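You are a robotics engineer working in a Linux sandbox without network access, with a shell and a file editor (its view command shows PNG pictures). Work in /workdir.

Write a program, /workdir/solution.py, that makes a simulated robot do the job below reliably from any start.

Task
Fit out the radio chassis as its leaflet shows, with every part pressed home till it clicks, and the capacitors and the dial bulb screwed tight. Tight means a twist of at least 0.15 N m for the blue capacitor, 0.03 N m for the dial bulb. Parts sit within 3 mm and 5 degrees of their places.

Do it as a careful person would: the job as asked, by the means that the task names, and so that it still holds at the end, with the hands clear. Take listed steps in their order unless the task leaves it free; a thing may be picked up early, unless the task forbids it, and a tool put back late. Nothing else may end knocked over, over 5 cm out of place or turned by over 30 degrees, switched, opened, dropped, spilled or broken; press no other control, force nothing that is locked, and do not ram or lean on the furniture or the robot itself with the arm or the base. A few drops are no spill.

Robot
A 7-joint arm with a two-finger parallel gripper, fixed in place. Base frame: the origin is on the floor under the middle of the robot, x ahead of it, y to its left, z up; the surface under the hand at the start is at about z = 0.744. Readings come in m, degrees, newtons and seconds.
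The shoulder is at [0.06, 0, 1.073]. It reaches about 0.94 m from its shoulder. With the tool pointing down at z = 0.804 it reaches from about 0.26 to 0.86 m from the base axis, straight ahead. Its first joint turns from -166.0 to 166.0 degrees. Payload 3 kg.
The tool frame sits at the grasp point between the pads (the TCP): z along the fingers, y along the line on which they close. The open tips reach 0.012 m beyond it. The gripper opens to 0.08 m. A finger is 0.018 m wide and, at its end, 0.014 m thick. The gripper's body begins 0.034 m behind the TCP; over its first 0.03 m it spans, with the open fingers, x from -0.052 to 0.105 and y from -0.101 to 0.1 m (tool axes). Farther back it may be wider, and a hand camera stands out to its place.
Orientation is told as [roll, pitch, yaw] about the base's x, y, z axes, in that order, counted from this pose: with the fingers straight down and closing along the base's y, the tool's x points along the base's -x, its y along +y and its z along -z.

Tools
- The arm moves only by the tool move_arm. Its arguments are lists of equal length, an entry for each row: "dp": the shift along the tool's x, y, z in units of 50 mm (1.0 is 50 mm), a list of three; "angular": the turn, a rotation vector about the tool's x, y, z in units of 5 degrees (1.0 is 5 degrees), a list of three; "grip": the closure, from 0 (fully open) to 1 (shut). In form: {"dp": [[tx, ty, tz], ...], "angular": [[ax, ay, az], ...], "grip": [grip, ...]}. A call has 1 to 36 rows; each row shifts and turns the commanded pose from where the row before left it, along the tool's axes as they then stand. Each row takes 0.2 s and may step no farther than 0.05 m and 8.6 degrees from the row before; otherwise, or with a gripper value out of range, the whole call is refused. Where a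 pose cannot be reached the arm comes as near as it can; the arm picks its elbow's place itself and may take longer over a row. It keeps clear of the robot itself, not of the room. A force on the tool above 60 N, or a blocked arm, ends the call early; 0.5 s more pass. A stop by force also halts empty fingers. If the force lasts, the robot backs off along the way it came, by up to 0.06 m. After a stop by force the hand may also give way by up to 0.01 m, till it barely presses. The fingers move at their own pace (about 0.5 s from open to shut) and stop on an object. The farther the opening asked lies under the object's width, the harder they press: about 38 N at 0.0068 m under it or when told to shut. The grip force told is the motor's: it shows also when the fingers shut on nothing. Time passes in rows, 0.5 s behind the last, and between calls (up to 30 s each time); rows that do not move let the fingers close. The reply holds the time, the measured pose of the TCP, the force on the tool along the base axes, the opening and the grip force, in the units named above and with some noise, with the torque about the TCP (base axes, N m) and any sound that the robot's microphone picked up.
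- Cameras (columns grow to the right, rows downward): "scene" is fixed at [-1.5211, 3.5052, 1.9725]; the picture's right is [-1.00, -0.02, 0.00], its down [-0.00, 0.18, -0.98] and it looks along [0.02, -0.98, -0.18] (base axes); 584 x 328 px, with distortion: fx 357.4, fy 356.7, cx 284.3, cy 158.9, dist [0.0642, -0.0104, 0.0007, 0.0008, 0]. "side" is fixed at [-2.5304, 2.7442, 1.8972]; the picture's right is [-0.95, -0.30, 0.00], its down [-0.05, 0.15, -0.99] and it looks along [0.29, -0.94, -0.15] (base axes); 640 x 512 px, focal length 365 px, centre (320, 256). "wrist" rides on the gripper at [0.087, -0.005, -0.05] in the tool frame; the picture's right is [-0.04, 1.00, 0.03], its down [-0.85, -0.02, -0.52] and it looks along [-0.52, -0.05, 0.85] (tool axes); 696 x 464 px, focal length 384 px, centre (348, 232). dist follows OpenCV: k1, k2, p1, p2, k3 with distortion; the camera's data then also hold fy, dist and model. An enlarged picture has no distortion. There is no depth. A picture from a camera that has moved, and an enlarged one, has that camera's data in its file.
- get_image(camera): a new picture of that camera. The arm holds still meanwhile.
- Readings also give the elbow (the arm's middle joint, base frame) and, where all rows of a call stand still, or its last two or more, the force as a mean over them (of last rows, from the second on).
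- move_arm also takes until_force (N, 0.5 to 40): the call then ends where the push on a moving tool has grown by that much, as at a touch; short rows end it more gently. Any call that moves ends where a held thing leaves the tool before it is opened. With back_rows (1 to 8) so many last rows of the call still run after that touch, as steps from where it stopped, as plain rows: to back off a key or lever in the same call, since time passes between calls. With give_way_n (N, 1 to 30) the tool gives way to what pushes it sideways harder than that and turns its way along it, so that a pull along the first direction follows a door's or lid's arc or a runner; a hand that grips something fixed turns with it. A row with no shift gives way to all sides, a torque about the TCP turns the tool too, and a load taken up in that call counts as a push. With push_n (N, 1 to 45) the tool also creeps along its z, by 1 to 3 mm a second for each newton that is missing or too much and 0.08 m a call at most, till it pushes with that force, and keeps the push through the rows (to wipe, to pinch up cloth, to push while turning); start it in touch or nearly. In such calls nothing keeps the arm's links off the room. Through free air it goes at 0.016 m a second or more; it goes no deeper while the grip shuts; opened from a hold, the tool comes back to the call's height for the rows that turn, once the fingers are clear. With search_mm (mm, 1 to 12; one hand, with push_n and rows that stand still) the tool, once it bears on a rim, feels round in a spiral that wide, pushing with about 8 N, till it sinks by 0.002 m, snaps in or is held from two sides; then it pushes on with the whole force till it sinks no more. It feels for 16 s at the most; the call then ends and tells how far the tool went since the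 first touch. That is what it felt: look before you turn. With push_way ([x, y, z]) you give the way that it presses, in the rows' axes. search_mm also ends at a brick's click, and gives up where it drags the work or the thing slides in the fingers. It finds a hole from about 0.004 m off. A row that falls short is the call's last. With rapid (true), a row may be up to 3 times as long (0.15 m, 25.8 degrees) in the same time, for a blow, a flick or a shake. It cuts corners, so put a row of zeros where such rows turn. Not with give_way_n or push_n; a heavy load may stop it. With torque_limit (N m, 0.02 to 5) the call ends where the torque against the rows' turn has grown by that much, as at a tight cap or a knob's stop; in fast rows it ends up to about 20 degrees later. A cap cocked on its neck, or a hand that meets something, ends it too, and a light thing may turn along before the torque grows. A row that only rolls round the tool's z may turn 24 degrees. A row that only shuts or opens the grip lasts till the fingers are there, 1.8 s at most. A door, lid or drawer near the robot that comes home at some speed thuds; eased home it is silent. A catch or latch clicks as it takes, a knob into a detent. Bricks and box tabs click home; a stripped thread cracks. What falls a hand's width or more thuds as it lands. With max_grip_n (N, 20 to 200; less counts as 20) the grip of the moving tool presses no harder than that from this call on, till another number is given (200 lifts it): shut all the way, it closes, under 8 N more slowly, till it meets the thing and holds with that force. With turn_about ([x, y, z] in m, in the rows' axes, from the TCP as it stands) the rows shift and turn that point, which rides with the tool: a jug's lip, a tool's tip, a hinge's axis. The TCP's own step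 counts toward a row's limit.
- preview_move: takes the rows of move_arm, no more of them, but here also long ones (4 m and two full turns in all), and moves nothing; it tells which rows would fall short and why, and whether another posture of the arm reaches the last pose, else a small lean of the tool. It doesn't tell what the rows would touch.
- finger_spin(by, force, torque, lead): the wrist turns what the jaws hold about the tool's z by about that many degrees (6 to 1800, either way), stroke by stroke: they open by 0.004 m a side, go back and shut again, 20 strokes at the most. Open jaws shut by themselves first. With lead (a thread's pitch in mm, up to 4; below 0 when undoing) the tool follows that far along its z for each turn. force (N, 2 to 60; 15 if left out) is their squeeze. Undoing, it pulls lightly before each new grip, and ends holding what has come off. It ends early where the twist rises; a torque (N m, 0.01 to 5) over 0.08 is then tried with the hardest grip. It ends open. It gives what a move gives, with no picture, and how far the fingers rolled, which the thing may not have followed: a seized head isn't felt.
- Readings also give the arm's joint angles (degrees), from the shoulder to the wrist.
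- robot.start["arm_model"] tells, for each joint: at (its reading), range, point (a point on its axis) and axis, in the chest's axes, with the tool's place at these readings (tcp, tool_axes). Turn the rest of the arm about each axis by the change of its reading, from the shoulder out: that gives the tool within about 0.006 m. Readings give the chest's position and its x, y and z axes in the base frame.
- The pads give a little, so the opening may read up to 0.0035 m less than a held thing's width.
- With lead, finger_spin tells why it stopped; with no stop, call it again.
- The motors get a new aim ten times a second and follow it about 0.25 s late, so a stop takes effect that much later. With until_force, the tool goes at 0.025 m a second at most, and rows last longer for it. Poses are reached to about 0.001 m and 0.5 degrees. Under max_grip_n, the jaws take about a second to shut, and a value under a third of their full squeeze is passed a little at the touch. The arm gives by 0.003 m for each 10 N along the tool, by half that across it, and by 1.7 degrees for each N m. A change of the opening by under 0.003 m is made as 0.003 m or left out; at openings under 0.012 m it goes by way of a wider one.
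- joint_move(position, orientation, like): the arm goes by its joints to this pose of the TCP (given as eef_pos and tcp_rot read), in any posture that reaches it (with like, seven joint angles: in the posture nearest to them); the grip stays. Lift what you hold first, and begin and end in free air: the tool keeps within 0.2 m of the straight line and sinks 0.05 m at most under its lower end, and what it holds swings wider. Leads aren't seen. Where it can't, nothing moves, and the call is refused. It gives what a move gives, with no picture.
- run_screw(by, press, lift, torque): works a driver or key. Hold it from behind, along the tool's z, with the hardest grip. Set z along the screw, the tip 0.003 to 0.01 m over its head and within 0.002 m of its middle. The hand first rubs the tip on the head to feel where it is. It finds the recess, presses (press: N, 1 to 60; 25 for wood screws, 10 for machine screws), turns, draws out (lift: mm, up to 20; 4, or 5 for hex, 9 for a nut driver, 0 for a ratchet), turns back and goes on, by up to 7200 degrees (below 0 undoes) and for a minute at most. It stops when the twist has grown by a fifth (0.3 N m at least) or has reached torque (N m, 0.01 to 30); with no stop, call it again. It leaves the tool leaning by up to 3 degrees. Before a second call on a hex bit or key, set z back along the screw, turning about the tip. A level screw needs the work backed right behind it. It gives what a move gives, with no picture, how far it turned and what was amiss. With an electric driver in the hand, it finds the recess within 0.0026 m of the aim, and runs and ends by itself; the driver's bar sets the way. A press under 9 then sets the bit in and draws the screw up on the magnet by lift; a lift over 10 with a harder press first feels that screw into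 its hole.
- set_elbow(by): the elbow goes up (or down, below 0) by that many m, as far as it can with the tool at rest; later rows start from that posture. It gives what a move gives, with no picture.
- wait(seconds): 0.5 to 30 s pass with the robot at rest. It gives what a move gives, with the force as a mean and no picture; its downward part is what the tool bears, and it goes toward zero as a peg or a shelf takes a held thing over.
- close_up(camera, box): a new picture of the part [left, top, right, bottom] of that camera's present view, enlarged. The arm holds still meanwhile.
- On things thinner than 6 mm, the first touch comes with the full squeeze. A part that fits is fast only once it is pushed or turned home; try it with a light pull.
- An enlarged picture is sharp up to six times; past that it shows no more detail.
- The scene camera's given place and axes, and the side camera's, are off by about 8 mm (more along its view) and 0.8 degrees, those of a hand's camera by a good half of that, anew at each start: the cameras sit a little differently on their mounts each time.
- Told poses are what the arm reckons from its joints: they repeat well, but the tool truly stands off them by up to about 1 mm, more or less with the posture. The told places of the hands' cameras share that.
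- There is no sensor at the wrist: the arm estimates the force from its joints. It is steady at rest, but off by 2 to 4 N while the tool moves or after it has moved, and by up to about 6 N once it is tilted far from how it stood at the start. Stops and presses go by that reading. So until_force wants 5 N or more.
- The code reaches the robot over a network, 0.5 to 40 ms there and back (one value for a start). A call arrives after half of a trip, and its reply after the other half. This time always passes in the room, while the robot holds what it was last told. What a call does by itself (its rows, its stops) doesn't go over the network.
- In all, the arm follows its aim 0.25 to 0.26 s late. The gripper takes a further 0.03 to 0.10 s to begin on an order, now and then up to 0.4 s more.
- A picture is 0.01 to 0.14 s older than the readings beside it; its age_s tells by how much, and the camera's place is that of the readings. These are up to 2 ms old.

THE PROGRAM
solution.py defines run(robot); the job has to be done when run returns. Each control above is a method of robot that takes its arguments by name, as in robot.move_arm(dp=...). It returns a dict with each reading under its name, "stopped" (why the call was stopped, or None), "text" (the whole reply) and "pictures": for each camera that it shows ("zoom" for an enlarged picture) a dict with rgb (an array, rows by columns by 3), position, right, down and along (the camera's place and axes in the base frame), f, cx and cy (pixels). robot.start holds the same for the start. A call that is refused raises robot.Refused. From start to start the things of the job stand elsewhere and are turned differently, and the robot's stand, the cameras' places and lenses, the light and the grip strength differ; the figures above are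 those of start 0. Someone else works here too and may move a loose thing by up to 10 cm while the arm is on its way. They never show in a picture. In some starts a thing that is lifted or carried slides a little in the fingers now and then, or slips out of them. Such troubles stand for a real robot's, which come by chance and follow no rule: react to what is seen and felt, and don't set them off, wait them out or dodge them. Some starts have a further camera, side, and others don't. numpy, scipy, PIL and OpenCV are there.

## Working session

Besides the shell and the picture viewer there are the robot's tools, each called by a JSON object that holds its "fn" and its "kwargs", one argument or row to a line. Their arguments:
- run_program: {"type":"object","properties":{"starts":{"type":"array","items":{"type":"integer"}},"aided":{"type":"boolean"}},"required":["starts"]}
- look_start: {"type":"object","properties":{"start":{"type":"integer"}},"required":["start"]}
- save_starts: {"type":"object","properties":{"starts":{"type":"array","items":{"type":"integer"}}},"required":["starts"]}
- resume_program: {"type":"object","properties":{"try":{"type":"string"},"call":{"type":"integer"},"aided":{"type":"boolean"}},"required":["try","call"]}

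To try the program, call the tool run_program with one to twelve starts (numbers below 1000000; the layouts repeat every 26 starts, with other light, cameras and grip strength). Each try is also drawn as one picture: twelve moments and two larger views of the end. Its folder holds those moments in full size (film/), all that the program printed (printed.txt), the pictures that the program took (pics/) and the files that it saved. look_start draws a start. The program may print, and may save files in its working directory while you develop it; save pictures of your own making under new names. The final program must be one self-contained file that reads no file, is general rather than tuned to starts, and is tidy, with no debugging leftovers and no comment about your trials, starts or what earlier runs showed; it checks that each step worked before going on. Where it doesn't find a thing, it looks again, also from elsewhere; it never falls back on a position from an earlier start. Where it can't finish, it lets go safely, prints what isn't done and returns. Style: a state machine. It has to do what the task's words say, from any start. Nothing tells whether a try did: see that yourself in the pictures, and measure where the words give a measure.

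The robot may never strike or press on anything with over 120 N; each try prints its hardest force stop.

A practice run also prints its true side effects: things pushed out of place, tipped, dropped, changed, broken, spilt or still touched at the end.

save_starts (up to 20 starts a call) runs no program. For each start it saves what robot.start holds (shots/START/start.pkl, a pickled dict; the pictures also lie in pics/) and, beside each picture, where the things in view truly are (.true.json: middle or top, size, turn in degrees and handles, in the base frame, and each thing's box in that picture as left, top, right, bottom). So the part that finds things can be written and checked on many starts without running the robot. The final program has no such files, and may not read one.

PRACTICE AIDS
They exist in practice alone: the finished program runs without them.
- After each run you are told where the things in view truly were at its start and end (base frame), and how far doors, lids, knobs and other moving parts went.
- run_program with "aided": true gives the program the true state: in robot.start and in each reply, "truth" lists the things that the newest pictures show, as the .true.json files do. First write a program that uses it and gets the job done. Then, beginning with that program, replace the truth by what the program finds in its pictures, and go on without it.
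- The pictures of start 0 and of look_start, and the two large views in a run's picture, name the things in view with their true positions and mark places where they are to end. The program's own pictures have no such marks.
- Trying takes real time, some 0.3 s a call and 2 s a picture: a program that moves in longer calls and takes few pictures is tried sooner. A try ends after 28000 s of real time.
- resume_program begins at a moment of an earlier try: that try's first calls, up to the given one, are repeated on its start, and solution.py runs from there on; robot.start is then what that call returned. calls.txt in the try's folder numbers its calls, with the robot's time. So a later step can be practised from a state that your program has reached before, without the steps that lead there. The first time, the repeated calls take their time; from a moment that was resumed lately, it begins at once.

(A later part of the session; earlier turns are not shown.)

```bash
cd /workdir; cat src/80_job.py
```

```text
# ---------------------------------------------------------------- the job

THREAD_PITCH = 1.5
FIRST_TOUCH = {"dial bulb": 4.1, "fuse": 4.5, "aerial rod": 4.5, "capacitor": 4.8, "glass valve": 6.5, "coil": 4,
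               "screening can": 11, **dict.fromkeys(PRINTED_VALVES, 6.5)}  # mm short of the seat
PUSHES = (10, 18, 26, 34, 42, 53)
MATCHED = ("screening can",)  # these look alike, but each clicks in one of their seats only
MOST_EFFORT = 150


class State(Enum):
    OVERLOOK = auto()
    SURVEY = auto()
    READ = auto()
    CHOOSE = auto()
    SEARCH = auto()
    INSPECT = auto()
    PICK = auto()
    SET_DOWN = auto()
    INSERT = auto()
    PRESS = auto()
    TAMP = auto()
    SCREW = auto()
    CHECK = auto()
    RECOVER = auto()
    FINISH = auto()
    DONE = auto()


EFFORTS = {State.OVERLOOK: 15, State.SURVEY: 25, State.READ: 10, State.SEARCH: 3}


def cost_of(move):
    return move.cost if move else 99


def aim(pose, held, goal):
    """The pose nearest to the given one that has the held part at the goal."""
    axis = pose.axes @ held.axis
    axes = spin(np.cross(axis, goal.axis) * np.sign(axis @ goal.axis)) @ pose.axes
    return Pose(goal.centre - axes @ held.centre, axes)


def apart(a, b):
    """The greater of the distances between the two parts' ends."""
    ends = np.array([-0.5, 0.5]) * a.kind.length
    return np.linalg.norm(a.at(ends) - b.at(ends * np.sign(a.axis @ b.axis)), axis=1).max()


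class Job:
    """The state machine; each state is the method of its name, which returns the next state."""

    def __init__(self, robot):
        self.arm = Arm(robot)
        self.bench = Bench(self.arm)
        self.swings = cycle((0, 35, -35))
        self.leaflet_read = False
        self.part = self.grasp = None  # the part to be taken next, and how
        self.looked_twice = False
        self.held = None  # the part in the hand, in the tool's axes
        self.fumbles = 0  # setbacks since it was taken
        self.seating = None  # how the hand is to bring it home
        self.failed_grasps, self.used_spots = [], []

    def run(self):
        state = State.OVERLOOK
        while state is not State.DONE:
            seat = self.seat
            if seat:
                seat.effort += EFFORTS.get(state, 1)
            if not seat or seat.effort > MOST_EFFORT:
                state = State.FINISH
            try:
                state = getattr(self, state.name.lower())()
            except Setback as setback:
                print(f"{state.name.lower()}: {setback}")
                state = State.DONE if state is State.FINISH else State.RECOVER
        left = [seat.name for seat in self.bench.seats if not seat.done]
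        print("Not fitted: " + ", ".join(left) if left else "All parts are fitted.")

    @property
    def seat(self):
        return next((seat for seat in self.bench.seats if not seat.done), None)

    # ---- looking

    def overlook(self):
        self.bench.overlook(next(self.swings))
        return State.SURVEY

    def survey(self):
        self.bench.survey()
        return State.CHOOSE

    def read(self):
        self.leaflet_read = self.bench.read_leaflet()
        if not self.leaflet_read:
            raise Setback("no leaflet shows the chassis")
        return State.CHOOSE

    def inspect(self):
        self.bench.inspect(self.part)
        return State.CHOOSE

    def search(self):
        self.bench.search(self.bench.leads.pop())
        return State.CHOOSE

    def choose(self):
        bench = self.bench
        if not bench.kinds:
            return State.SURVEY if bench.chassis else State.OVERLOOK
        if not self.leaflet_read:
            return State.READ
        if not bench.missing():
            bench.leads.clear()
        if bench.leads:
            return State.SEARCH
        parts = self.hemmed_in() or [part for part in bench.loose if part.kind.name == self.seat.name]
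        if not parts:
            return State.SURVEY
        self.part, self.grasp = self.easiest(parts)
        if not self.grasp:
            self.part, self.grasp = self.easiest([self.part] + self.in_the_way(parts))
        if self.part not in bench.just_seen:
            return State.INSPECT
        if not self.grasp:
            bench.just_seen = []
            self.seat.effort += 20
            raise Setback(f"the hand does not get at the {self.part.kind.name}")
        return State.PICK

    def easiest(self, parts):
        """The part that is the easiest to take, and its grasp."""
        grasps = [(part, plan_grasp(self.arm, self.bench.scene, part, self.failed_grasps, self.seating_cost))
                  for part in parts]
        return min(grasps, key=lambda pair: cost_of(pair[1]) - 2 * (pair[0] in self.bench.just_seen))

    def seating_for(self, held, width, leeway):
        bench = self.bench
        seated = bench.seated(bench.free_seats(held.kind.name)[0])
        return plan_seating(self.arm, bench.scene, held, width, seated, bench.blindness, leeway)

    def seating_cost(self, held, width):
        seating = self.seating_for(held, width, 0)
        return min(0.3 * seating.cost, 3) if seating else np.inf

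    def in_the_way(self, parts):
        """The loose parts without which the hand would get at one of these."""
        return [other for part, other in product(parts, self.bench.loose)
                if other is not part and flat_distance(other.centre, part.centre) < 0.13
                and plan_grasp(self.arm, self.bench.scene.without(other), part)]

    def hemmed_in(self):
        """The loose parts that would be hard to get at once the next seat is filled."""
        seat, now, parts = self.seat, self.bench.scene, []
        seated = self.bench.seated(seat)
        for part in self.bench.loose:
            if not seat.cleared and flat_distance(part.centre, seated.centre) < 0.2:
                later = cost_of(plan_grasp(self.arm, Scene(now.table, now.solids + [seated]), part))
                if later > 12 and later > cost_of(plan_grasp(self.arm, now, part)) + 1:
                    parts.append(part)
        seat.cleared = not parts
        return parts

    # ---- handling

    def pick(self):
        arm, bench, part, grasp, scene = self.arm, self.bench, self.part, self.grasp, self.bench.scene
        bench.just_seen = []
        self.failed_grasps.append(grasp.pose)
        hover = grasp.pose.shifted(0.04 * way_out(grasp.pose.axes))
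        arm.opening = grasp.opening
        arm.swing_over(hover, scene)
        arm.come_down(hover, scene)
        self.looked_twice = not (bench.shows_loose(bench.camera.shoot(), part) or self.looked_twice)
        if self.looked_twice:
            self.failed_grasps.pop()
            return State.INSPECT
        arm.come_down(grasp.pose, scene)
        arm.set_opening(0)
        least, most = sorted((grasp.width, 2 * part.kind.radius))
        if not 0.5 * least < arm.width < most + 3 * MM:
            arm.set_opening(grasp.opening)
            raise Setback("the fingers have not shut on the part")
        held = arm.pose.to_tool(part)
        if arm.width < 2 * part.kind.radius + 2 * MM:
            held = replace(held, centre=held.centre * [1, 0, 1], axis=unit(held.axis * [1, 0, 1]))
        bench.loose.remove(part)
        self.held, self.fumbles = held, 0
        arm.glide(hover, 0.05)
        self.failed_grasps.pop()
        return self.with_held()

    def with_held(self):
        name = self.held.kind.name
        ready = self.grasp.use == FIT and name == self.seat.name and self.fumbles < 2 * len(self.bench.free_seats(name))
        return State.INSERT if ready else State.SET_DOWN

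    def look_at_held(self):
        """A view from here, with the held part masked, and how far that part has slid in the fingers."""
        view, pose = self.bench.camera.shoot(), self.arm.pose
        if self.arm.empty:
            raise Setback("the part has left the fingers")
        expected = pose.to_world(self.held)
        seen = fit_held(view, pose, expected, self.bench.scene.hidden)
        self.held = pose.to_tool(seen)
        view.mask(seen.skin())
        return view, apart(seen, expected)

    def let_go(self, opening):
        self.arm.relax()
        self.held = None
        self.arm.set_opening(opening)
        self.arm.glide(self.arm.pose.shifted(0.045 * way_out(self.arm.pose.axes)), 0.07)

    def set_down(self):
        arm, bench, scene = self.arm, self.bench, self.bench.scene
        spots = free_spots(scene, (arm.pose.position + bench.seated(self.seat).centre) / 2, self.used_spots)
        for _ in range(3):
            can_stand = self.held.axis[2] < -0.5 and self.held.kind.name not in CLIPPED
            move = (can_stand and plan_setting_down(arm, scene, self.held, True, *spots)
                    or plan_setting_down(arm, scene, self.held, False, *spots))
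            if not move:
                raise Setback("there is no place to set the part down")
            goal = move.pose.to_world(self.held)
            arm.swing_over(move.pose, scene, self.held)
            if goal.axis[2] < 0.7 or self.look_at_held()[1] < 4 * MM:
                break
        if goal.axis[2] > 0.7 or self.fumbles:
            self.used_spots.append(goal.centre)
        pose = aim(move.pose, self.held, goal)
        arm.come_down(pose.shifted(16 * MM * UP), scene, self.held)
        arm.feel(pose.shifted(-4 * MM * UP), 0.008)
        bench.loose.append(goal)
        self.let_go(move.opening)
        self.part = goal
        return State.INSPECT

    def insert(self):
        arm, bench, seat = self.arm, self.bench, self.seat
        for attempt in range(4):
            seated = bench.seated(seat)
            self.seating = self.seating_for(self.held, arm.width, LEEWAY / 2)
            if not self.seating:
                return State.SET_DOWN
            arm.swing_over(self.seating.pose.shifted(0.04 * UP), bench.scene, self.held)
            view, slid = self.look_at_held()
            if not bench.track_chassis([view]) and attempt == 0:
                bench.refind_chassis(self.held)
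            elif slid + apart(seated, bench.seated(seat)) < 5 * MM:
                break
        touch, arm.clicked = FIRST_TOUCH[seat.name] * MM, False
        pose = aim(self.seating.pose, self.held, bench.seated(seat))
        arm.glide(Pose(np.append(pose.position[:2], arm.pose.position[2]), pose.axes), 0.03)
        arm.come_down(pose.shifted(UP * (touch + 12 * MM)), bench.scene, self.held)
        bench.track_chassis([self.look_at_held()[0]])
        pose = self.seating.pose = aim(self.seating.pose, self.held, bench.seated(seat))
        arm.glide(pose.shifted(UP * (touch + 8 * MM)), 0.02)
        arm.feel(pose.shifted(-2 * MM * UP), 0.007)
        for help_in in ({}, {"search_mm": 3}):
            if self.short_of_seat() > touch + 1.5 * MM and not arm.clicked:
                arm.push(10, **help_in)
        if self.short_of_seat() > touch + 3 * MM and not arm.clicked:
            raise Setback("the part has not entered its seat")
        return State.SCREW if seat.name in TIGHTENING else State.PRESS

    def short_of_seat(self):
        return self.arm.pose.position[2] - self.seating.pose.position[2]

    def push_till_click(self, travel):
        """Pushes harder and harder, unless the hand goes aside or sinks too far; tells whether it sank so far.

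        A part that may belong in a seat not yet tried is only pushed lightly.
        """
        arm, name, start = self.arm, self.seat.name, self.arm.pose.position
        lightly = name in MATCHED and self.fumbles < len(self.bench.free_seats(name)) - 1
        for force in PUSHES[:3] if lightly else PUSHES:
            if arm.clicked or flat_distance(arm.pose.position, start) > 3.5 * MM:
                break
            arm.push(force)
            if start[2] - arm.pose.position[2] > travel:
                return True
        return False

    def press(self):
        sunk = self.push_till_click(self.short_of_seat() + 4 * MM)
        if self.arm.clicked:
            self.let_go(self.seating.opening)
            return State.CHECK
        if sunk:
            return State.TAMP
        self.bench.put_off(self.seat)
        raise Setback("the part does not click")

    def tamp(self):
        """Presses with the shut fingertips on a part that slides in the grip."""
        arm, held, seating = self.arm, self.held, self.seating
        self.let_go(seating.opening)
        arm.set_opening(0)
        arm.feel(seating.pose, 0.008)
        self.push_till_click(10 * MM)
        arm.relax()
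        arm.glide(seating.pose.shifted(0.045 * UP), 0.05)
        arm.set_opening(seating.opening)
        if arm.clicked:
            return State.CHECK
        arm.feel(seating.pose, 0.015)
        arm.set_opening(0)
        self.held = held
        self.bench.put_off(self.seat)
        raise Setback("the part does not click")

    def screw(self):
        """Turns the part till it is tight and a further try moves it no more."""
        arm = self.arm
        squeeze, twist = TIGHTENING[self.seat.name]
        arm.relax()
        for _ in range(5):
            before = self.short_of_seat()
            arm.call("finger_spin", by=1400, lead=THREAD_PITCH, force=squeeze, torque=twist)
            tight = "twist" in arm.stopped and before - self.short_of_seat() < MM
            if tight or self.short_of_seat() < -5 * MM:
                break
        if not tight or self.short_of_seat() > 2.5 * MM:
            arm.call("finger_spin", by=-1400, lead=-THREAD_PITCH, force=40)
            arm.set_opening(0)
            raise Setback("the part does not screw home")
        self.let_go(self.seating.opening)
        return State.CHECK

    def check(self):
        bench, seat = self.bench, self.seat
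        place, seat.done = bench.seated(seat).centre, True
        if not bench.shows_seated([bench.camera.shoot()], seat):
            seat.done = bench.shows_seated(bench.views_around(place, 0.2, 0.12, (60, 180, 300)), seat)
        if not seat.done:
            bench.leads.append(place)
            raise Setback("the part is not seen in its seat")
        self.used_spots = []
        return State.CHOOSE

    def recover(self):
        arm, bench = self.arm, self.bench
        self.fumbles += 1
        arm.relax()
        if self.held:
            arm.rest(2)
            if arm.empty:
                self.held = None
                bench.leads.append(arm.pose.position)
        if self.held and self.fumbles > 7:
            self.put_down_here()
        elif bench.table and bench.scene.height(arm.pose.position) < 0.16:
            arm.feel(arm.pose.shifted(0.03 * way_out(arm.pose.axes)), 0.02, 15)
        return self.with_held() if self.held else State.CHOOSE

    def put_down_here(self):
        arm = self.arm
        arm.feel(arm.pose.shifted(-UP * self.bench.scene.height(arm.pose.position)), 0.02)
        self.bench.leads.append(arm.pose.position)
        self.let_go(arm.width + 0.01)

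    def finish(self):
        arm = self.arm
        if self.held:
            try:
                self.set_down()
            except Setback:
                self.put_down_here()
        arm.glide(arm.pose.shifted(UP * max(ROUGH_TABLE_Z + 0.3 - arm.pose.position[2], 0.01)), 0.1)
        return State.DONE


def run(robot):
    Job(robot).run()
```

```bash
cd /workdir; cat src/70_bench.py; cat src/42_search.py
```

```text
# ---------------------------------------------------------------- keeping track of the bench

@dataclass(eq=False)
class Seat:
    """A place on the chassis (design mm): that of a standing part's foot, or of a lying part's middle."""
    name: str
    place: tuple
    done: bool = False
    cleared: bool = False  # of loose parts that it would hem in
    effort: int = 0  # steps spent on it


def leaflet_seats(valves):
    """All seats in the order of the leaflet's steps, given the valves that it shows in the large sockets."""
    def seats(names, sockets, height=48.5):
        return [Seat(name, (x, y, height)) for name, (x, y) in zip(names, SOCKETS[sockets])]

    return (seats(["dial bulb"], "bulb") + [Seat("fuse", (-118, 0, 62)), Seat("aerial rod", (-105, 64, 102))]
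            + seats(["capacitor"] * 2, "capacitor") + seats(valves, "valve")
            + seats(["glass valve"] * 3, "glass")
            + seats(["coil"] * 2, "coil") + seats(["screening can"] * 3, "glass", 45.3))


class Bench:
    """What is known of the table and the things on it, and the looks that keep this up to date."""
    FIRST_SPREAD = [0.02, 0.02, 0.01, 0.1, 0.03]

    def __init__(self, arm):
        self.arm, self.camera = arm, Camera(arm)
        self.chassis = self.table = self.kinds = self.white = None
        self.cards, self.holders, self.clutter, self.overviews = [], [], [], []
        self.seats = leaflet_seats(PRINTED_VALVES)
        self.loose = []
        self.just_seen = []
        self.leads = []  # places near which a part went missing
        self.doubted = []  # parts that a close look has not shown

    @property
    def scene(self):
        fitted = [self.seated(seat) for seat in self.seats if seat.done]
        return Scene(self.table, chassis_blocks(self.chassis) + [card_block(card) for card in self.cards]
                     + self.holders + self.clutter + self.loose + fitted)

    def seated(self, seat):
        kind, place = self.kinds[seat.name], self.chassis.world(seat.place)
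        if seat.name in CLIPPED:
            return Part(kind, place, heading(self.chassis.yaw))
        return Part(kind, place + UP * kind.length / 2, UP)

    def missing(self):
        return Counter(seat.name for seat in self.seats if not seat.done) - Counter(p.kind.name for p in self.loose)

    def free_seats(self, name):
        return [seat for seat in self.seats if seat.name == name and not seat.done]

    def put_off(self, seat):
        """Lets the other seats for that kind of part come first."""
        last = max(index for index, other in enumerate(self.seats) if other.name == seat.name)
        self.seats.remove(seat)
        self.seats.insert(last, seat)

    def overlook(self, swing):
        """Finds the chassis, the table and the leaflets roughly, from high above the robot's front."""
        arm, camera = self.arm, self.camera

        def view_from(pose):
            arm.glide(pose, 0.2)
            arm.raise_elbow()
            return camera.shoot()

        high = arm.pose.shifted(UP * (1.22 - arm.pose.position[2]))
        arm.glide(high, 0.15)
        views = [view_from(Pose(turn("z", swing) @ high.position, turn("z", swing + yaw) @ high.axes))
                 for yaw in (0, 70, -70)]
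        chassis = max((spot_chassis(view, ROUGH_TABLE_Z, [0.96]) for view in views), key=lambda found: found[1])[0]
        bearing = azimuth(chassis.origin)
        eye = 0.33 * heading(bearing) + 1.33 * UP
        self.overviews = views + [view_from(camera.aimed(eye, eye + 0.5 * heading(way) - UP, way, 0.0))
                                  for way in bearing + np.array([-55, 0, 55])]
        chassis, _, agreeing = fit_chassis(self.overviews[3:], chassis, RIMS, 0.02, self.FIRST_SPREAD)
        if agreeing < 6:
            raise Setback("the chassis is not seen")
        self.chassis = chassis
        self.map_room(self.overviews)

    def map_room(self, views):
        wood = WoodMap(views, self.chassis)
        self.table = find_table(wood, azimuth(self.chassis.origin))
        self.cards = find_cards(wood, self.table)

    def survey(self):
        """Looks at the whole table from above, and finds from that the camera's true mount and all things."""
        scene, views, bearing = self.scene, [], azimuth(self.chassis.origin)
        for roll, aside, height in ((90, 0.06, 0.22), (0, 0.1, 0.2), (0, -0.06, 0.3), (-80, 0.06, 0.22), (180, 0.06, 0.22)):
            views += self.camera.look(scene, self.chassis.world(UP * PLATE_TOP), height * UP - aside * heading(bearing + roll),
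                                      bearing + roll + np.arange(-30, 31, 10))
        for row, y in enumerate(self.table.low[1] + np.array([0.58, 0.43, 0.28, 0.13])):
            for x in np.arange(min(self.table.high[0], 1) - 0.12 - 0.07 * (row % 2), -0.66, -0.16)[::(-1) ** row]:
                spot = self.table.frame.world([x / MM, y / MM, 0])
                if flat_distance(spot, SHOULDER) < 0.98:
                    views += self.camera.look(scene, spot, 0.38 * UP)
        if not self.kinds:
            self.calibrate(views)
        table = self.table
        layers = Layers(views, table.frame.origin, table.frame.yaw, (-0.72, min(table.high[0], 1)), (table.low[1], table.high[1]))
        self.holders, self.clutter, self.loose, self.leads = find_holders(layers, self.chassis.scale), [], [], []
        self.loose = self.find_parts(layers)
        self.clutter = [Clutter(layers, self.scene)]

    def find_parts(self, layers, expected=()):
        """The missing parts that the layers show; those near the chassis are the likelier."""
        def likelihood(part):
            nearness = np.interp(flat_distance(part.centre, self.chassis.origin), (0.55, 0.7), (1, 0.6))
            doubts = sum(other.kind is part.kind and overlap(part, other) for other in self.doubted)
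            return part.score * part.kind.radius ** 0.2 * nearness * 0.6 ** doubts

        rated = rate_parts(layers, self.kinds, self.missing(), self.white, self.scene, expected)
        return select_parts(rated, self.missing(), likelihood)

    def calibrate(self, views):
        chassis, error = self.chassis, np.zeros(6)
        for marks, reach in ((RIMS, 0.02), (MARKS, 0.003), (MARKS, 0.0015)):
            chassis, error, agreeing = fit_chassis(views + self.overviews[3:], chassis, marks, reach, self.FIRST_SPREAD, error)
        if agreeing < 40:
            self.chassis = None
            raise Setback("the chassis is not seen clearly")
        self.chassis, self.camera.mount_error = chassis, error
        for view in self.overviews:
            view.correct(error)
        self.map_room(views + self.overviews)
        self.kinds, self.white = {name: Kind(name, chassis.scale) for name in PROFILES}, plate_tone(views, chassis)

    def read_leaflet(self):
        """Tells whether one of the leaflets has shown which valve goes where."""
        for card, aside in product(sorted(self.cards, key=lambda c: flat_distance(c.origin, self.chassis.origin)), (60, 130)):
            ahead = card.yaw + 90
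            for view in self.camera.look(self.scene, card.world([aside, -40, 100]), 0.28 * UP - 0.22 * heading(ahead),
                                         ahead + np.arange(-20, 21, 10)):
                valves = read_plan(view, card)
                if valves:
                    self.seats = leaflet_seats(valves)
                    return True
        return False

    def track_chassis(self, views):
        """Follows the chassis, which may have slid; tells whether the views show it."""
        for first in ([], [(MARKS, 0.006)], [(RIMS, 0.02), (MARKS, 0.003)]):
            chassis = replace(self.chassis, origin=self.on_table(self.chassis.origin))
            for marks, reach in first + [(MARKS, 0.002)]:
                spread = [reach / 2, reach / 2, 0.0004, 2 * reach, 1e-6]
                chassis, _, agreeing = fit_chassis(views, chassis, marks, reach, spread)
            points, scene = self.chassis.world(MARKS[:, :3]), self.scene
            in_sight = sum((view.sees(points) & ~scene.hidden(points, view.eye)).sum() for view in views)
            if agreeing >= max(4 if first else 2, in_sight / 2):
                self.chassis = chassis
                return True
        return False

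    def sighting(self, views, part, spread, reach):
        """The part as the views show it within reach of its place, with a score for its outline and its colours."""
        scene = self.scene
        hidden = scene.without(*(s for s in scene.solids if isinstance(s, Part) and overlap(s, part))).hidden
        seen = fit_part(views, part, np.diag(spread), (reach, 0.0015), hidden)
        return replace(seen, score=seen.score * colour_match(views, seen, self.white, hidden))

    def shows_loose(self, view, part):
        return self.sighting([view], part, [0.001, 0.001, 0.0004, 0.005, 0.005, 0.01], 0.003).score > 0.2

    def shows_seated(self, views, seat):
        if not views:
            return False
        self.track_chassis(views)
        seated = self.seated(seat)
        seen = self.sighting(views, seated, [0.0005, 0.0005, 0.002, 0.01, 0.01, 0.01], 0.004)
        return seen.score > 0.2 and np.linalg.norm(seen.centre - seated.centre) < 3 * MM

    def blindness(self, pose):
        """From 0 to 1: how few of the chassis's marks the camera would see with the tool at the pose."""
        mount, points = self.camera.mount, self.chassis.world(MARKS[:, :3])
        eye = pose.position + pose.axes @ mount.position
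        right, down, along = ((points - eye) @ pose.axes @ mount.axes).T
        in_sight = (np.abs(right) < 0.8 * along) & (np.abs(down + 0.12 * along) < 0.4 * along)
        return 0.7 ** (in_sight & ~self.scene.hidden(points, eye)).sum()

    def refind_chassis(self, held):
        views = self.views_around(self.chassis.origin, 0.34, 0.05, (0, 180), held)
        if self.track_chassis(views):
            return
        known = self.chassis
        for view in views:
            self.chassis = spot_chassis(view, known.origin[2], [known.scale])[0]
            if self.track_chassis(views):
                return
        self.chassis = known
        raise Setback("the chassis is not seen")

    def on_table(self, point):
        return np.append(point[:2], self.table.frame.origin[2])

    def views_around(self, place, height, aside, bearings, held=None):
        return [view for bearing in bearings
                for view in self.camera.look(self.scene, place, height * UP + aside * heading(bearing), held=held)]

    def update_parts(self, views, place, reach):
        """Finds the parts within reach of the place anew; those that no longer show are taken to be missing."""
        near = [p for p in self.loose if flat_distance(p.centre, place) < reach and len(best_views(views, p, 2)) == 2]
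        self.loose = [p for p in self.loose if p not in near]
        span = (-reach - 0.05, reach + 0.05)
        layers = Layers(views, self.on_table(place), 0.0, span, span)
        self.just_seen = self.find_parts(layers, near)
        self.loose += self.just_seen
        self.leads += [p.centre for p in near if self.missing()[p.kind.name]]

    def inspect(self, part):
        if abs(part.axis[2]) < 0.7:
            views = self.views_around(part.centre, 0.21, 0.07, azimuth(part.axis) + np.array([25, 205]))
        else:
            views = self.views_around(part.centre, 0.19, 0.115, azimuth(part.centre) + np.array([90, 270]))
        self.update_parts(views, part.centre, 0.075)
        if part in self.loose:
            self.loose.remove(part)
            self.leads.append(part.centre)
        if not any(other.kind is part.kind for other in self.just_seen):
            self.doubted.append(part)

    def search(self, place):
        place = self.on_table(place)
        self.update_parts(self.views_around(place, 0.33, 0.09, azimuth(place) + np.arange(45, 360, 90)), place, 0.2)
# ---------------------------------------------------------------- finding loose things

HOLDER_HALF, HOLDER_TOP, HOLE_FLOOR, CRADLE_AXIS = (60, 135), 16, 8, 29.3
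CLIPPED = ("fuse", "aerial rod")


class Layers:
    """Several views laid over each other on planes above the table; what lies in a plane comes out sharp."""
    STEP, RISE = 2 * MM, 5 * MM

    def __init__(self, views, origin, yaw, x_range, y_range):
        self.views, self.grid = views, Grid(origin, turn("z", yaw), x_range, y_range, self.STEP)

    def patches(self, height):
        """For each view: the cells that it shows well, their tones, and where and how steeply it sees them."""
        for view in self.views:
            above = view.eye[2] - self.grid.corner[2]
            cells, grid = self.grid.window(view.eye + view.axes[:, 2] * above / 2, max(0.75 * above, 0.22))
            if min(grid.shape) > 8:
                yield cells, *view.rectify(grid, height), view.steepness(grid)

    def edges(self, height):
        total, weights = np.zeros(self.grid.shape, np.complex64), np.full(self.grid.shape, 0.02, np.float32)
        for cells, tone, valid, steepness in self.patches(height):
            total[cells] += steepness ** 5 * edge_field(tone, valid, 0.06, 0.6)
            weights[cells] += steepness ** 5 * valid
        return total / weights

    def agreement(self, height):
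        """How well the fine detail of the views agrees."""
        total = np.zeros(self.grid.shape + (3,), np.float32)
        squares, weights, weight_squares = np.zeros((3,) + self.grid.shape, np.float32)
        for cells, tone, valid, steepness in self.patches(height):
            detail = cv2.GaussianBlur(tone, (0, 0), 0.6) - cv2.GaussianBlur(tone, (7, 7), 1.6)
            energy = cv2.transform(detail * detail, np.ones((1, 3)))
            weight = cv2.erode(valid.astype(np.uint8), np.ones((7, 7))) * steepness ** 3
            gain = weight / np.sqrt(cv2.blur(energy, (5, 5)) + 0.02 ** 2)
            total[cells] += detail * cv2.merge([gain] * 3)
            squares[cells] += energy * gain ** 2
            weights[cells] += weight
            weight_squares[cells] += weight ** 2
        shared = cv2.transform(total * total, np.ones((1, 3))) - squares
        return cv2.GaussianBlur(shared / (weights ** 2 - weight_squares + 0.3), (0, 0), 1.5)


def find_holders(layers, scale):
    size = MM * scale
    outline = box_outline(*np.array(HOLDER_HALF) * size / layers.STEP, 1)
    score, angle = match_outline(layers.edges(HOLDER_TOP * size), *outline, range(180), 0.7)
    yaw, (x, y) = azimuth(layers.grid.axes[:, 0]), HOLDER_HALF
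    return [Block(Placement(layers.grid.point(*cell), yaw + angle[cell], scale), (-x, x), (-y, y), HOLDER_TOP)
            for cell in peaks(score, 0.27, 45, 2)]


class Clutter:
    """Whatever else rises from the table, as one solid."""
    LEVELS = np.arange(0, 0.046, 0.004)

    def __init__(self, layers, scene):
        self.grid, points = layers.grid, layers.grid.points()
        best = np.argmax([layers.agreement(level) + (0.08 if level == 0 else -level) for level in self.LEVELS], 0)
        heights = self.LEVELS[cv2.medianBlur(best.astype(np.uint8), 5)]
        known = scene.to_solids(points + 0.01 * UP, 0.02) < 0.012
        raised = (heights > 0.006) & ~known & (scene.table.margins(points).min(-1) > 0.04)
        disc = cv2.getStructuringElement(cv2.MORPH_ELLIPSE, (7, 7))
        patches = ndimage.label(ndimage.binary_opening(ndimage.binary_fill_holes(raised), disc))[0]
        raised = ndimage.binary_erosion((patches > 0) & (np.bincount(patches.ravel())[patches] > 90))
        raised[0, 0] = True
        aside, nearest = ndimage.distance_transform_edt(~raised, return_indices=True)
        self.aside = self.grid.step * np.float32(aside - ndimage.distance_transform_edt(raised))
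        self.tops = np.float32(ndimage.maximum_filter(heights * raised, 5)[tuple(nearest)] + 2 * MM)
        low, high = points.min((0, 1)), points.max((0, 1)) + UP * self.tops.max()
        self.centre, self.extent = (high + low) / 2, (high - low) / 2

    def distance(self, points):
        cells = tuple(np.clip(np.round(c).astype(int), 0, n - 1) for c, n in zip(self.grid.cell(points), self.grid.shape))
        return corner_distance(self.aside[cells], points[:, 2] - self.grid.corner[2] - self.tops[cells])


def resting_ways(kind):
    """For each way to rest: the top that bears the part, the heights of its middle and of its clearest outline,
    and that outline's radius if the part stands."""
    ways = [(top, floor * kind.mm + kind.radius, floor * kind.mm + kind.radius, None)
            for top, floor in ((0, 0), (HOLDER_TOP, HOLDER_TOP), (PLATE_TOP, PLATE_TOP + 4))]
    if kind.name in CLIPPED:
        return ways + [(HOLDER_TOP, CRADLE_AXIS * kind.mm, CRADLE_AXIS * kind.mm, None)]
    shoulder, radius = kind.profile[kind.profile[:, 1] > 0.95 * kind.radius][-1]
    for top, floor in ((0, 0), (HOLDER_TOP, HOLE_FLOOR), (HOLDER_TOP, HOLDER_TOP)):
        middle = floor * kind.mm + kind.length / 2
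        ways.append((top, middle, middle + shoulder, radius))
    return ways


def propose_parts(layers, kinds, scene):
    """Parts at all poses at which their outline from above shows in the layers."""
    points = layers.grid.points()
    tops = np.select([scene.table.margins(points).min(-1) < 0]
                     + [scene.to_solids(points + UP * height * MM, MM) < 0 for height in (70, 30, 8, 0.1)],
                     [-1, -1, PLATE_TOP, HOLDER_TOP, -1])
    ways = [(round(level / layers.RISE), kind, top, middle, radius)
            for kind in kinds for top, middle, level, radius in resting_ways(kind)]
    for level in {way[0] for way in ways}:
        edges = layers.edges(level * layers.RISE)
        for _, kind, top, middle, radius in (way for way in ways if way[0] == level):
            if radius:
                corners, angles = radius * np.exp(2j * np.pi * np.arange(24) / 24), [0]
            else:
                half = kind.profile[1:-1] @ [1, 1j]
                corners, angles = np.append(half, half[::-1].conj()), range(0, 360, 8)
            score, angle = match_outline(edges, *polygon_outline(corners / layers.STEP, 0.7), angles, 0.6)
            for cell in peaks(score * (tops == top), 0.25, 3, 30):
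                axis = UP if radius else layers.grid.axes @ heading(angle[cell])
                for end in (1, -1):
                    yield Part(kind, points[cell] + middle * UP, end * axis, score[cell])


def best_views(views, part, count):
    """The steepest views that show the whole part."""
    order = np.argsort(-unit(np.reshape([v.eye for v in views], (-1, 3)) - part.centre)[:, 2])
    points = part.at(np.array([-0.5, 0, 0.5]) * part.kind.length)
    return list(islice((views[i] for i in order if views[i].sees(points).all()), count))


def verify(views, part, white, scene, reaches=(0.005, 0.002)):
    """The part fitted to the views, with a score for both its outline and its colours."""
    views = best_views(views, part, 5)
    if len(views) < 2:
        return replace(part, score=0.0)
    spread = [0.004, 0.004, 0.0002, 0.01, 0.01, 0] if abs(part.axis[2]) > 0.95 else [0.004, 0.004, 0.002, 0.05, 0.05, 0.15]
    fitted = fit_part(views, part, np.diag(spread), reaches, scene.hidden)
    return replace(fitted, score=fitted.score * colour_match(views, fitted, white, scene.hidden))


def overlap(a, b):
    return np.linalg.norm(a.centre - b.centre) < 0.1 and min(a.distance(b.skin()).min(), b.distance(a.skin()).min(), a.distance(b.centre[None])[0]) < -3 * MM


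def rate_parts(layers, kinds, counts, white, scene, expected=()):
    """Parts of the counted kinds that the layers' views may show."""
    candidates = {name: [] for name in counts}
    for part in propose_parts(layers, [kinds[name] for name in candidates], scene):
        part.score *= colour_match(best_views(layers.views, part, 3)[::2], part, white)
        candidates[part.kind.name].append(part)
    likely = [part for name, parts in candidates.items()
              for part in sorted(parts, key=lambda p: -p.score)[:6 + 6 * counts[name]] if part.score > 0.08]
    likely += [replace(part, axis=end * part.axis) for part in expected for end in (1, -1)]
    fitted = [verify(layers.views, part, white, scene) for part in likely if scene.to_solids(part.centre) > 2 * MM]
    return [part for part in fitted if part.score > 0.2]


def select_parts(rated, counts, likelihood):
    """The likeliest of the rated parts that leave each other room, at most so many of each kind."""
    found = []
    for part in sorted(rated, key=likelihood, reverse=True):
        wanted = sum(other.kind is part.kind for other in found) < counts[part.kind.name]
        if wanted and not any(overlap(part, other) for other in found):
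            found.append(part)
    return found
```

```bash
cd /workdir; cat src/60_plan.py; cat src/40_scene.py
```

```text
# ---------------------------------------------------------------- choosing grasps and places

# Heights over the foot (design mm) at which parts are gripped: from the top, then from the side, the best first.
GRIPS = {"dial bulb": (31, (30.5, 23)), "fuse": (None, (19,)), "aerial rod": (None, (50, 30, 70, 10, 90)),
         "capacitor": (64, (56, 48, 38, 22)), "glass valve": (49, (46, 38, 28, 14)), "coil": (56, (50, 44, 35, 21)),
         "screening can": (61, (54, 46, 34, 16)), **dict.fromkeys(PRINTED_VALVES, (77, (49, 45, 71, 13)))}
TIGHTENING = {"dial bulb": (15, 0.06), "capacitor": (20, 0.2)}  # squeeze (N) and twist (N m), with a reserve
FIT, STAND, LAY = range(3)
SLACKS = (7 * MM, 3.5 * MM)


@dataclass
class Move:
    """Where the hand takes or leaves a part, and how wide it is open there."""
    pose: Pose
    opening: float
    cost: float


@dataclass
class Grasp(Move):
    """A way to take a part, after which it can be fitted, stood up, or only laid down elsewhere."""
    use: int
    width: float


def way_out(axes):
    """The steepest direction along the pads."""
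    closing = axes[..., 1]
    return unit(UP - closing[..., 2:] * closing)


def shortfall(gap, least, ample):
    return np.where(gap < least * MM, np.inf, 5 * (np.maximum(ample - gap / MM, 0) / (ample - least)) ** 2)


def hand_tests(arm, scene, poses, openings, leeway=0.0):
    """Functions that give costs for some of the poses, the quickest first: for tight room and for strain."""
    def at(some, out, points):
        return poses[some].shifted(out * way_out(poses.axes[some])).world(points)

    def rough(some, out=0.0):
        return np.where(scene.clearance(at(some, out, ROUGH_BODY), 4 * MM).min(1) > 3 * MM, 0, np.inf)

    def tips(some):
        points = np.hstack([at(some, out, fingers(openings[some])) for out in (0, 0.02)])
        return (0.3 * shortfall(scene.height(points).min(1), 1, 3)
                + shortfall(scene.to_solids(points, 6 * MM).min(1), 0.7, 6))

    def posture(some):
        joints, strain = arm.model.postures(poses[some], leeway)
        return (0.6 * strain + 0.1 * np.linalg.norm(joints - arm.joints, axis=1)
                + shortfall(arm.model.clearance(joints, scene), 12, 40))

    def body(some):
        points = at(some, 0.0, BODY)
        return (0.3 * shortfall(scene.height(points).min(1), 3, 9) + rough(some, 0.03)
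                + shortfall(scene.to_solids(points, 12 * MM).min(1), 3, 12)
                + shortfall(np.minimum(scene.to_walls(points[:, ::3]), to_column(points[:, ::3])).min(1), 8, 30))

    return [rough, posture, tips, body]


def choose(cost, tests):
    """Index and total cost of the best option; the cost is infinite if none passes the tests."""
    totals, order = np.full(len(cost) + 1, np.inf), np.argsort(cost)
    for some in np.split(order, range(50, len(order), 200)):
        running = cost[some]
        for test in tests:
            hopeful = running < totals.min()
            some, running = some[hopeful], running[hopeful]
            if len(some):
                running = running + test(some)
        totals[some] = running
    return np.argmin(totals), totals.min()


def finger_reach(lean):
    """How far a finger's lowest corner passes the grasp point toward the axis of a part."""
    return TIP * np.cos(np.radians(lean)) + HALF_FINGER * np.abs(np.sin(np.radians(lean)))


def span(kind, skew, along):
    """Middle and width of the part between pads that are skewed against its axis and shifted along themselves."""
    points = kind.skin @ turn("z", skew)
    across = points[np.abs(points[:, 0] - along) < HALF_FINGER + 1.5 * MM * bool(skew), 1]
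    return (across.max() + across.min()) / 2, np.ptp(across)


def straight_grasps(kind, lies):
    """Rows of use, skew, lean toward the top, twist, shift along and across the pads, width and cost."""
    top, sides = GRIPS[kind.name]
    for lean, twist in product((50, 45, 40, 35, 20, 10, 0, -10, -20, -35, -45), (0, 180)):
        lowest = (np.concatenate([FINGER, ROUGH_BODY]) @ (turn("y", lean) @ TOOL_DOWN @ turn("z", twist))[0]).min()
        for rank, grip in enumerate(sides):
            along, over_foot = grip * kind.mm - kind.length / 2, grip * kind.mm + lowest
            use, cost = LAY, 7 + abs(lean) / 45 + 50 * abs(along)
            if kind.name == "fuse" and abs(lean) == 20:
                use, cost, along = FIT, 0, -np.sign(lean) * 0.5 * MM
            elif kind.name == "aerial rod" and abs(lean) <= 20 and rank == 0:
                use, cost = FIT, abs(lean) / 15
            elif top and lean >= 35 and over_foot > 3.5 * MM:
                use, cost = STAND, abs(lean - 46) / 10 + 0.3 * (rank + shortfall(over_foot, 3, 12)) + (2 if lies else 6)
            yield use, 0, lean, twist, along, *span(kind, 0, along), cost
    if top and not lies:
        along = top * kind.mm - kind.length / 2
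        leaning = [] if kind.name in TIGHTENING else product((76, 64), (0, 180))
        for lean, twist in [(90, 0), *leaning]:
            yield FIT, 0, lean, twist, along, 0, 2 * kind.radius_at(along - 8 * MM), (90 - lean) / 12


def skewed_grasps(kind):
    """Likewise for grasps that take a lying part aslant or by its ends."""
    skews = (-45, -30, -15, 15, 30, 45) + (() if "hollow" in kind.colours else (-75, -60, 60, 75, 90))
    for skew, side in product(skews, (-1, 0, 1)):
        along = side * np.abs(heading(skew)) @ [kind.length / 5, 4 * MM, 0]
        middle, width = span(kind, skew, along)
        for lean, twist in product((-35, -20, -10, 0, 10, 20, 35), (0, 180)):
            cost = (9 if skew == 90 else 9.5 + abs(skew) / 25) + abs(side) + abs(lean) / 30
            yield LAY, skew, lean, twist, along, middle, width, cost


def plan_grasp(arm, scene, part, failed=(), seating_cost=lambda held, width: 0):
    """The best grasp for the part that is unlike the failed poses and suits its seat, or None."""
    kind, lies = part.kind, abs(part.axis[2]) < 0.7
    shapes, rolls, bites = list(straight_grasps(kind, lies)), range(0, 360, 10), [(np.inf, 0)]
    if lies:
        shapes, rolls = shapes + list(skewed_grasps(kind)), (0, -7, 7, -14, 14, -22, 22, -32, 32)
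        bites = [(bite, 5 * MM / bite) for bite in {max(kind.radius - 3 * MM, 3.2 * MM),
                                                    max(0.35 * kind.radius, 3.2 * MM), 2 * MM}]
        bites += [(7 * MM, 0)] * (kind.name == "aerial rod")
    options = np.array([(*shape, roll, *bite, slack) for shape, roll, bite, slack in product(shapes, rolls, bites, SLACKS)
                        if shape[6] + 2 * slack < FULL_OPENING + 2 * MM])
    use, skew, lean, twist, along, across, width, cost, roll, bite, shallow, slack = options.T
    frames = part.frame() @ turn("z", skew) @ turn("x", roll)
    shifts = np.stack([along, across, np.maximum(finger_reach(lean) - bite, 0)], 1)
    poses = Pose(part.centre + (frames @ shifts[..., None])[..., 0], frames @ turn("y", lean) @ TOOL_DOWN @ turn("z", twist))
    openings = np.minimum(width + 2 * slack, FULL_OPENING)
    cost = np.where(poses.axes[:, 2, 2] < -0.55, cost + shallow + 7 * np.abs(poses.axes[:, 2, 1]), np.inf)
    for pose in failed:
        unlike = (np.linalg.norm(poses.position - pose.position, axis=1) / 0.012
                  + angle_between(poses.axes[..., 2], pose.axes[:, 2]) / 25)
        cost += 5 * np.exp(-unlike ** 2) * (poses.axes[..., 1] @ pose.axes[:, 1]) ** 8
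    _, first, alike = np.unique([use, lean, twist, bite], axis=1, return_index=True, return_inverse=True)
    at_seat = cache(lambda i: seating_cost(poses[i].to_tool(part), width[i]) if use[i] == FIT else 0)
    tests = hand_tests(arm, scene, poses, openings) + [lambda some: list(map(at_seat, first[alike.ravel()[some]]))]
    best, total = choose(cost, tests)
    return Grasp(poses[best], openings[best], total, int(use[best]), width[best]) if np.isfinite(total) else None


def attitude(held, axis, upward):
    """Axes of the tool that turn the held part's axis that way; if it lies, that side of the tool is up."""
    toward = upward + np.array([0.001, 0, -0.1]) if abs(axis[2]) < 0.7 else np.array([0.0, 1.0, 0.0])
    return replace(held, axis=axis).frame() @ held.frame(toward).T


def plan_seating(arm, scene, held, width, seated, blindness, leeway):
    """The best pose of the hand that has the held part where the seated one is to be, or None."""
    clipped = held.kind.name in CLIPPED
    yaw, slack = np.array(list(product(range(0, 360, 180 if clipped else 10), SLACKS))).T
    axes = turn("z", yaw) @ attitude(held, seated.axis, -UP)
    poses, openings = Pose(seated.centre - axes @ held.centre, axes), width + 2 * slack
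    tests = hand_tests(arm, scene, poses.shifted(UP * 3 * MM * clipped), openings, leeway)
    tests.append(lambda some: [3 * blindness(poses[i].shifted(0.02 * UP)) for i in some])
    best, total = choose(1.0 * (slack < 5 * MM), tests)
    return Move(poses[best], openings[best], total) if np.isfinite(total) else None


def free_spots(scene, near, used):
    """The best places on the table for setting a part down and taking it again, and their costs."""
    table = scene.table
    spots = Grid(table.frame.origin, turn("z", table.frame.yaw), (-0.5, 0.5), table.low[1] + [0.09, 0.45], 0.03)
    spots = spots.points().reshape(-1, 3)
    cost = (1.5 * shortfall(scene.to_solids(spots + 0.01 * UP, 0.11), 50, 110) + 2 * flat_distance(spots, near)
            + 1.5 * shortfall(table.margins(spots).min(1), 85, 170)
            + np.interp(flat_distance(spots, SHOULDER), (0.41, 0.46, 0.62, 0.75), (0.7, 0, 0, 1.3), np.inf, np.inf)
            + sum(1.5 * (flat_distance(spots, place) < 0.04) for place in used))
    best = np.argsort(cost)[:60]
    return spots[best], cost[best]


def plan_setting_down(arm, scene, held, upright, spots, cost):
    """The best pose of the hand that stands or lays the held part on one of the spots, or None.

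    A laid part leaves room for the leaning grasp that stands it up, and would roll along the table's edge.
    """
    spot, yaw = np.array(list(product(range(len(spots)), range(0, 360, 15)))).T
    axes = turn("z", yaw) @ attitude(held, UP if upright else heading(0), arm.pose.axes[2])
    centres = spots[spot] + UP * (held.kind.length / 2 if upright else held.kind.radius)
    poses = Pose(centres - axes @ held.centre, axes)
    openings = np.full(len(poses), min(arm.width + 2 * SLACKS[0], FULL_OPENING))
    cost, tests = cost[spot], hand_tests(arm, scene, poses, openings)
    if not upright:
        lean = 20 if held.kind.name in CLIPPED else 45
        again = Pose(spots[spot] + 0.02 * (UP + heading(yaw)), turn("z", yaw) @ turn("y", lean) @ TOOL_DOWN)
        cost = cost + 2 * (heading(yaw) @ heading(scene.table.frame.yaw)) ** 2
        tests += hand_tests(arm, scene, again, openings)
    best, total = choose(cost, tests)
    return Move(poses[best], openings[best], total) if np.isfinite(total) else None
# ---------------------------------------------------------------- what is in the way

FAR = 0.06
CHASSIS_BOXES = [((-160, 160), (-100, 100), PLATE_TOP),  # the plate
                 ((-148, -62), (38, 90), 85),  # the tuning capacitor
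                 ((-159, -139), (55, 73), 103), ((-71, -51), (55, 73), 103),  # the clips of the rod
                 ((-138, -127.8), (-8, 8), 63.5), ((-108.2, -98), (-8, 8), 63.5),  # the clips of the fuse
                 ((83, 152), (46, 82), 101), ((95, 140), (33, 95), 90)]  # the transformer


class Block:
    """A box that stands on the table, perhaps with rounded corners or a sloping front."""

    def __init__(self, frame, x_range, y_range, height, rounding=0.0, slope=None):
        self.frame, self.rounding, self.slope = frame, rounding, slope
        self.middle = np.array([np.mean(x_range), np.mean(y_range), 0])
        self.half = np.array([np.ptp(x_range) / 2, np.ptp(y_range) / 2, height])
        self.centre = frame.world(self.middle + UP * height / 2)
        self.extent = np.abs(turn("z", frame.yaw)) @ (self.half * [1, 1, 0.5]) * MM * frame.scale

    def distance(self, points):
        local = self.frame.design(points) - self.middle
        beyond = np.abs(local) - self.half
        aside = corner_distance(*(beyond[:, :2] + self.rounding).T) - self.rounding
        distance = corner_distance(aside, beyond[:, 2])
        if self.slope:
            distance = np.maximum(distance, (local + [0, self.half[1], 0]) @ turn("x", self.slope)[:, 2])
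        return distance * MM * self.frame.scale


def chassis_blocks(chassis):
    sockets = [((x - r, x + r), (y - r, y + r), 57, r)
               for name, r in SOCKET_RADIUS.items() for x, y in SOCKETS[name]]
    return [Block(chassis, *box) for box in CHASSIS_BOXES + sockets]


def card_block(card):
    x, y = CARD_WIDTH / 2 + 4, CARD_DEPTH / 2 + 3
    return Block(card, (-x, x), (-y, y), CARD_HEIGHT + 5, slope=CARD_SLOPE)


@dataclass
class Scene:
    """The table, the walls taken to stand along its sides and back, and the solids on it."""
    table: Table
    solids: list

    def without(self, *things):
        return Scene(self.table, [s for s in self.solids if s not in things])

    def to_solids(self, points, far=FAR):
        flat = points.reshape(-1, 3)
        distance = np.full(len(flat), far)
        x, y, z = np.ascontiguousarray(flat.T)
        low, high = np.array([(c.min(initial=9), c.max(initial=-9)) for c in (x, y, z)]).T
        for solid in self.solids:
            first, last = solid.centre - solid.extent - far, solid.centre + solid.extent + far
            if (first < high).all() and (last > low).all():
                near = np.flatnonzero((z < last[2]) & (x > first[0]) & (x < last[0]) & (y > first[1]) & (y < last[1]))
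                distance[near] = np.minimum(distance[near], solid.distance(flat[near]))
        return distance.reshape(points.shape[:-1])

    def to_walls(self, points):
        return self.table.margins(points)[..., [0, 2, 3]].min(-1)

    def height(self, points):
        return points[..., 2] - self.table.frame.origin[2]

    def clearance(self, points, far=FAR):
        return np.minimum.reduce([self.to_solids(points, far), self.to_walls(points), self.height(points)])

    def hidden(self, points, eye):
        ray = points + np.linspace(0.004, 0.14, 18)[:, None, None] * unit(eye - points)
        return (self.to_solids(ray, MM) < 0.5 * MM).any(0)
```

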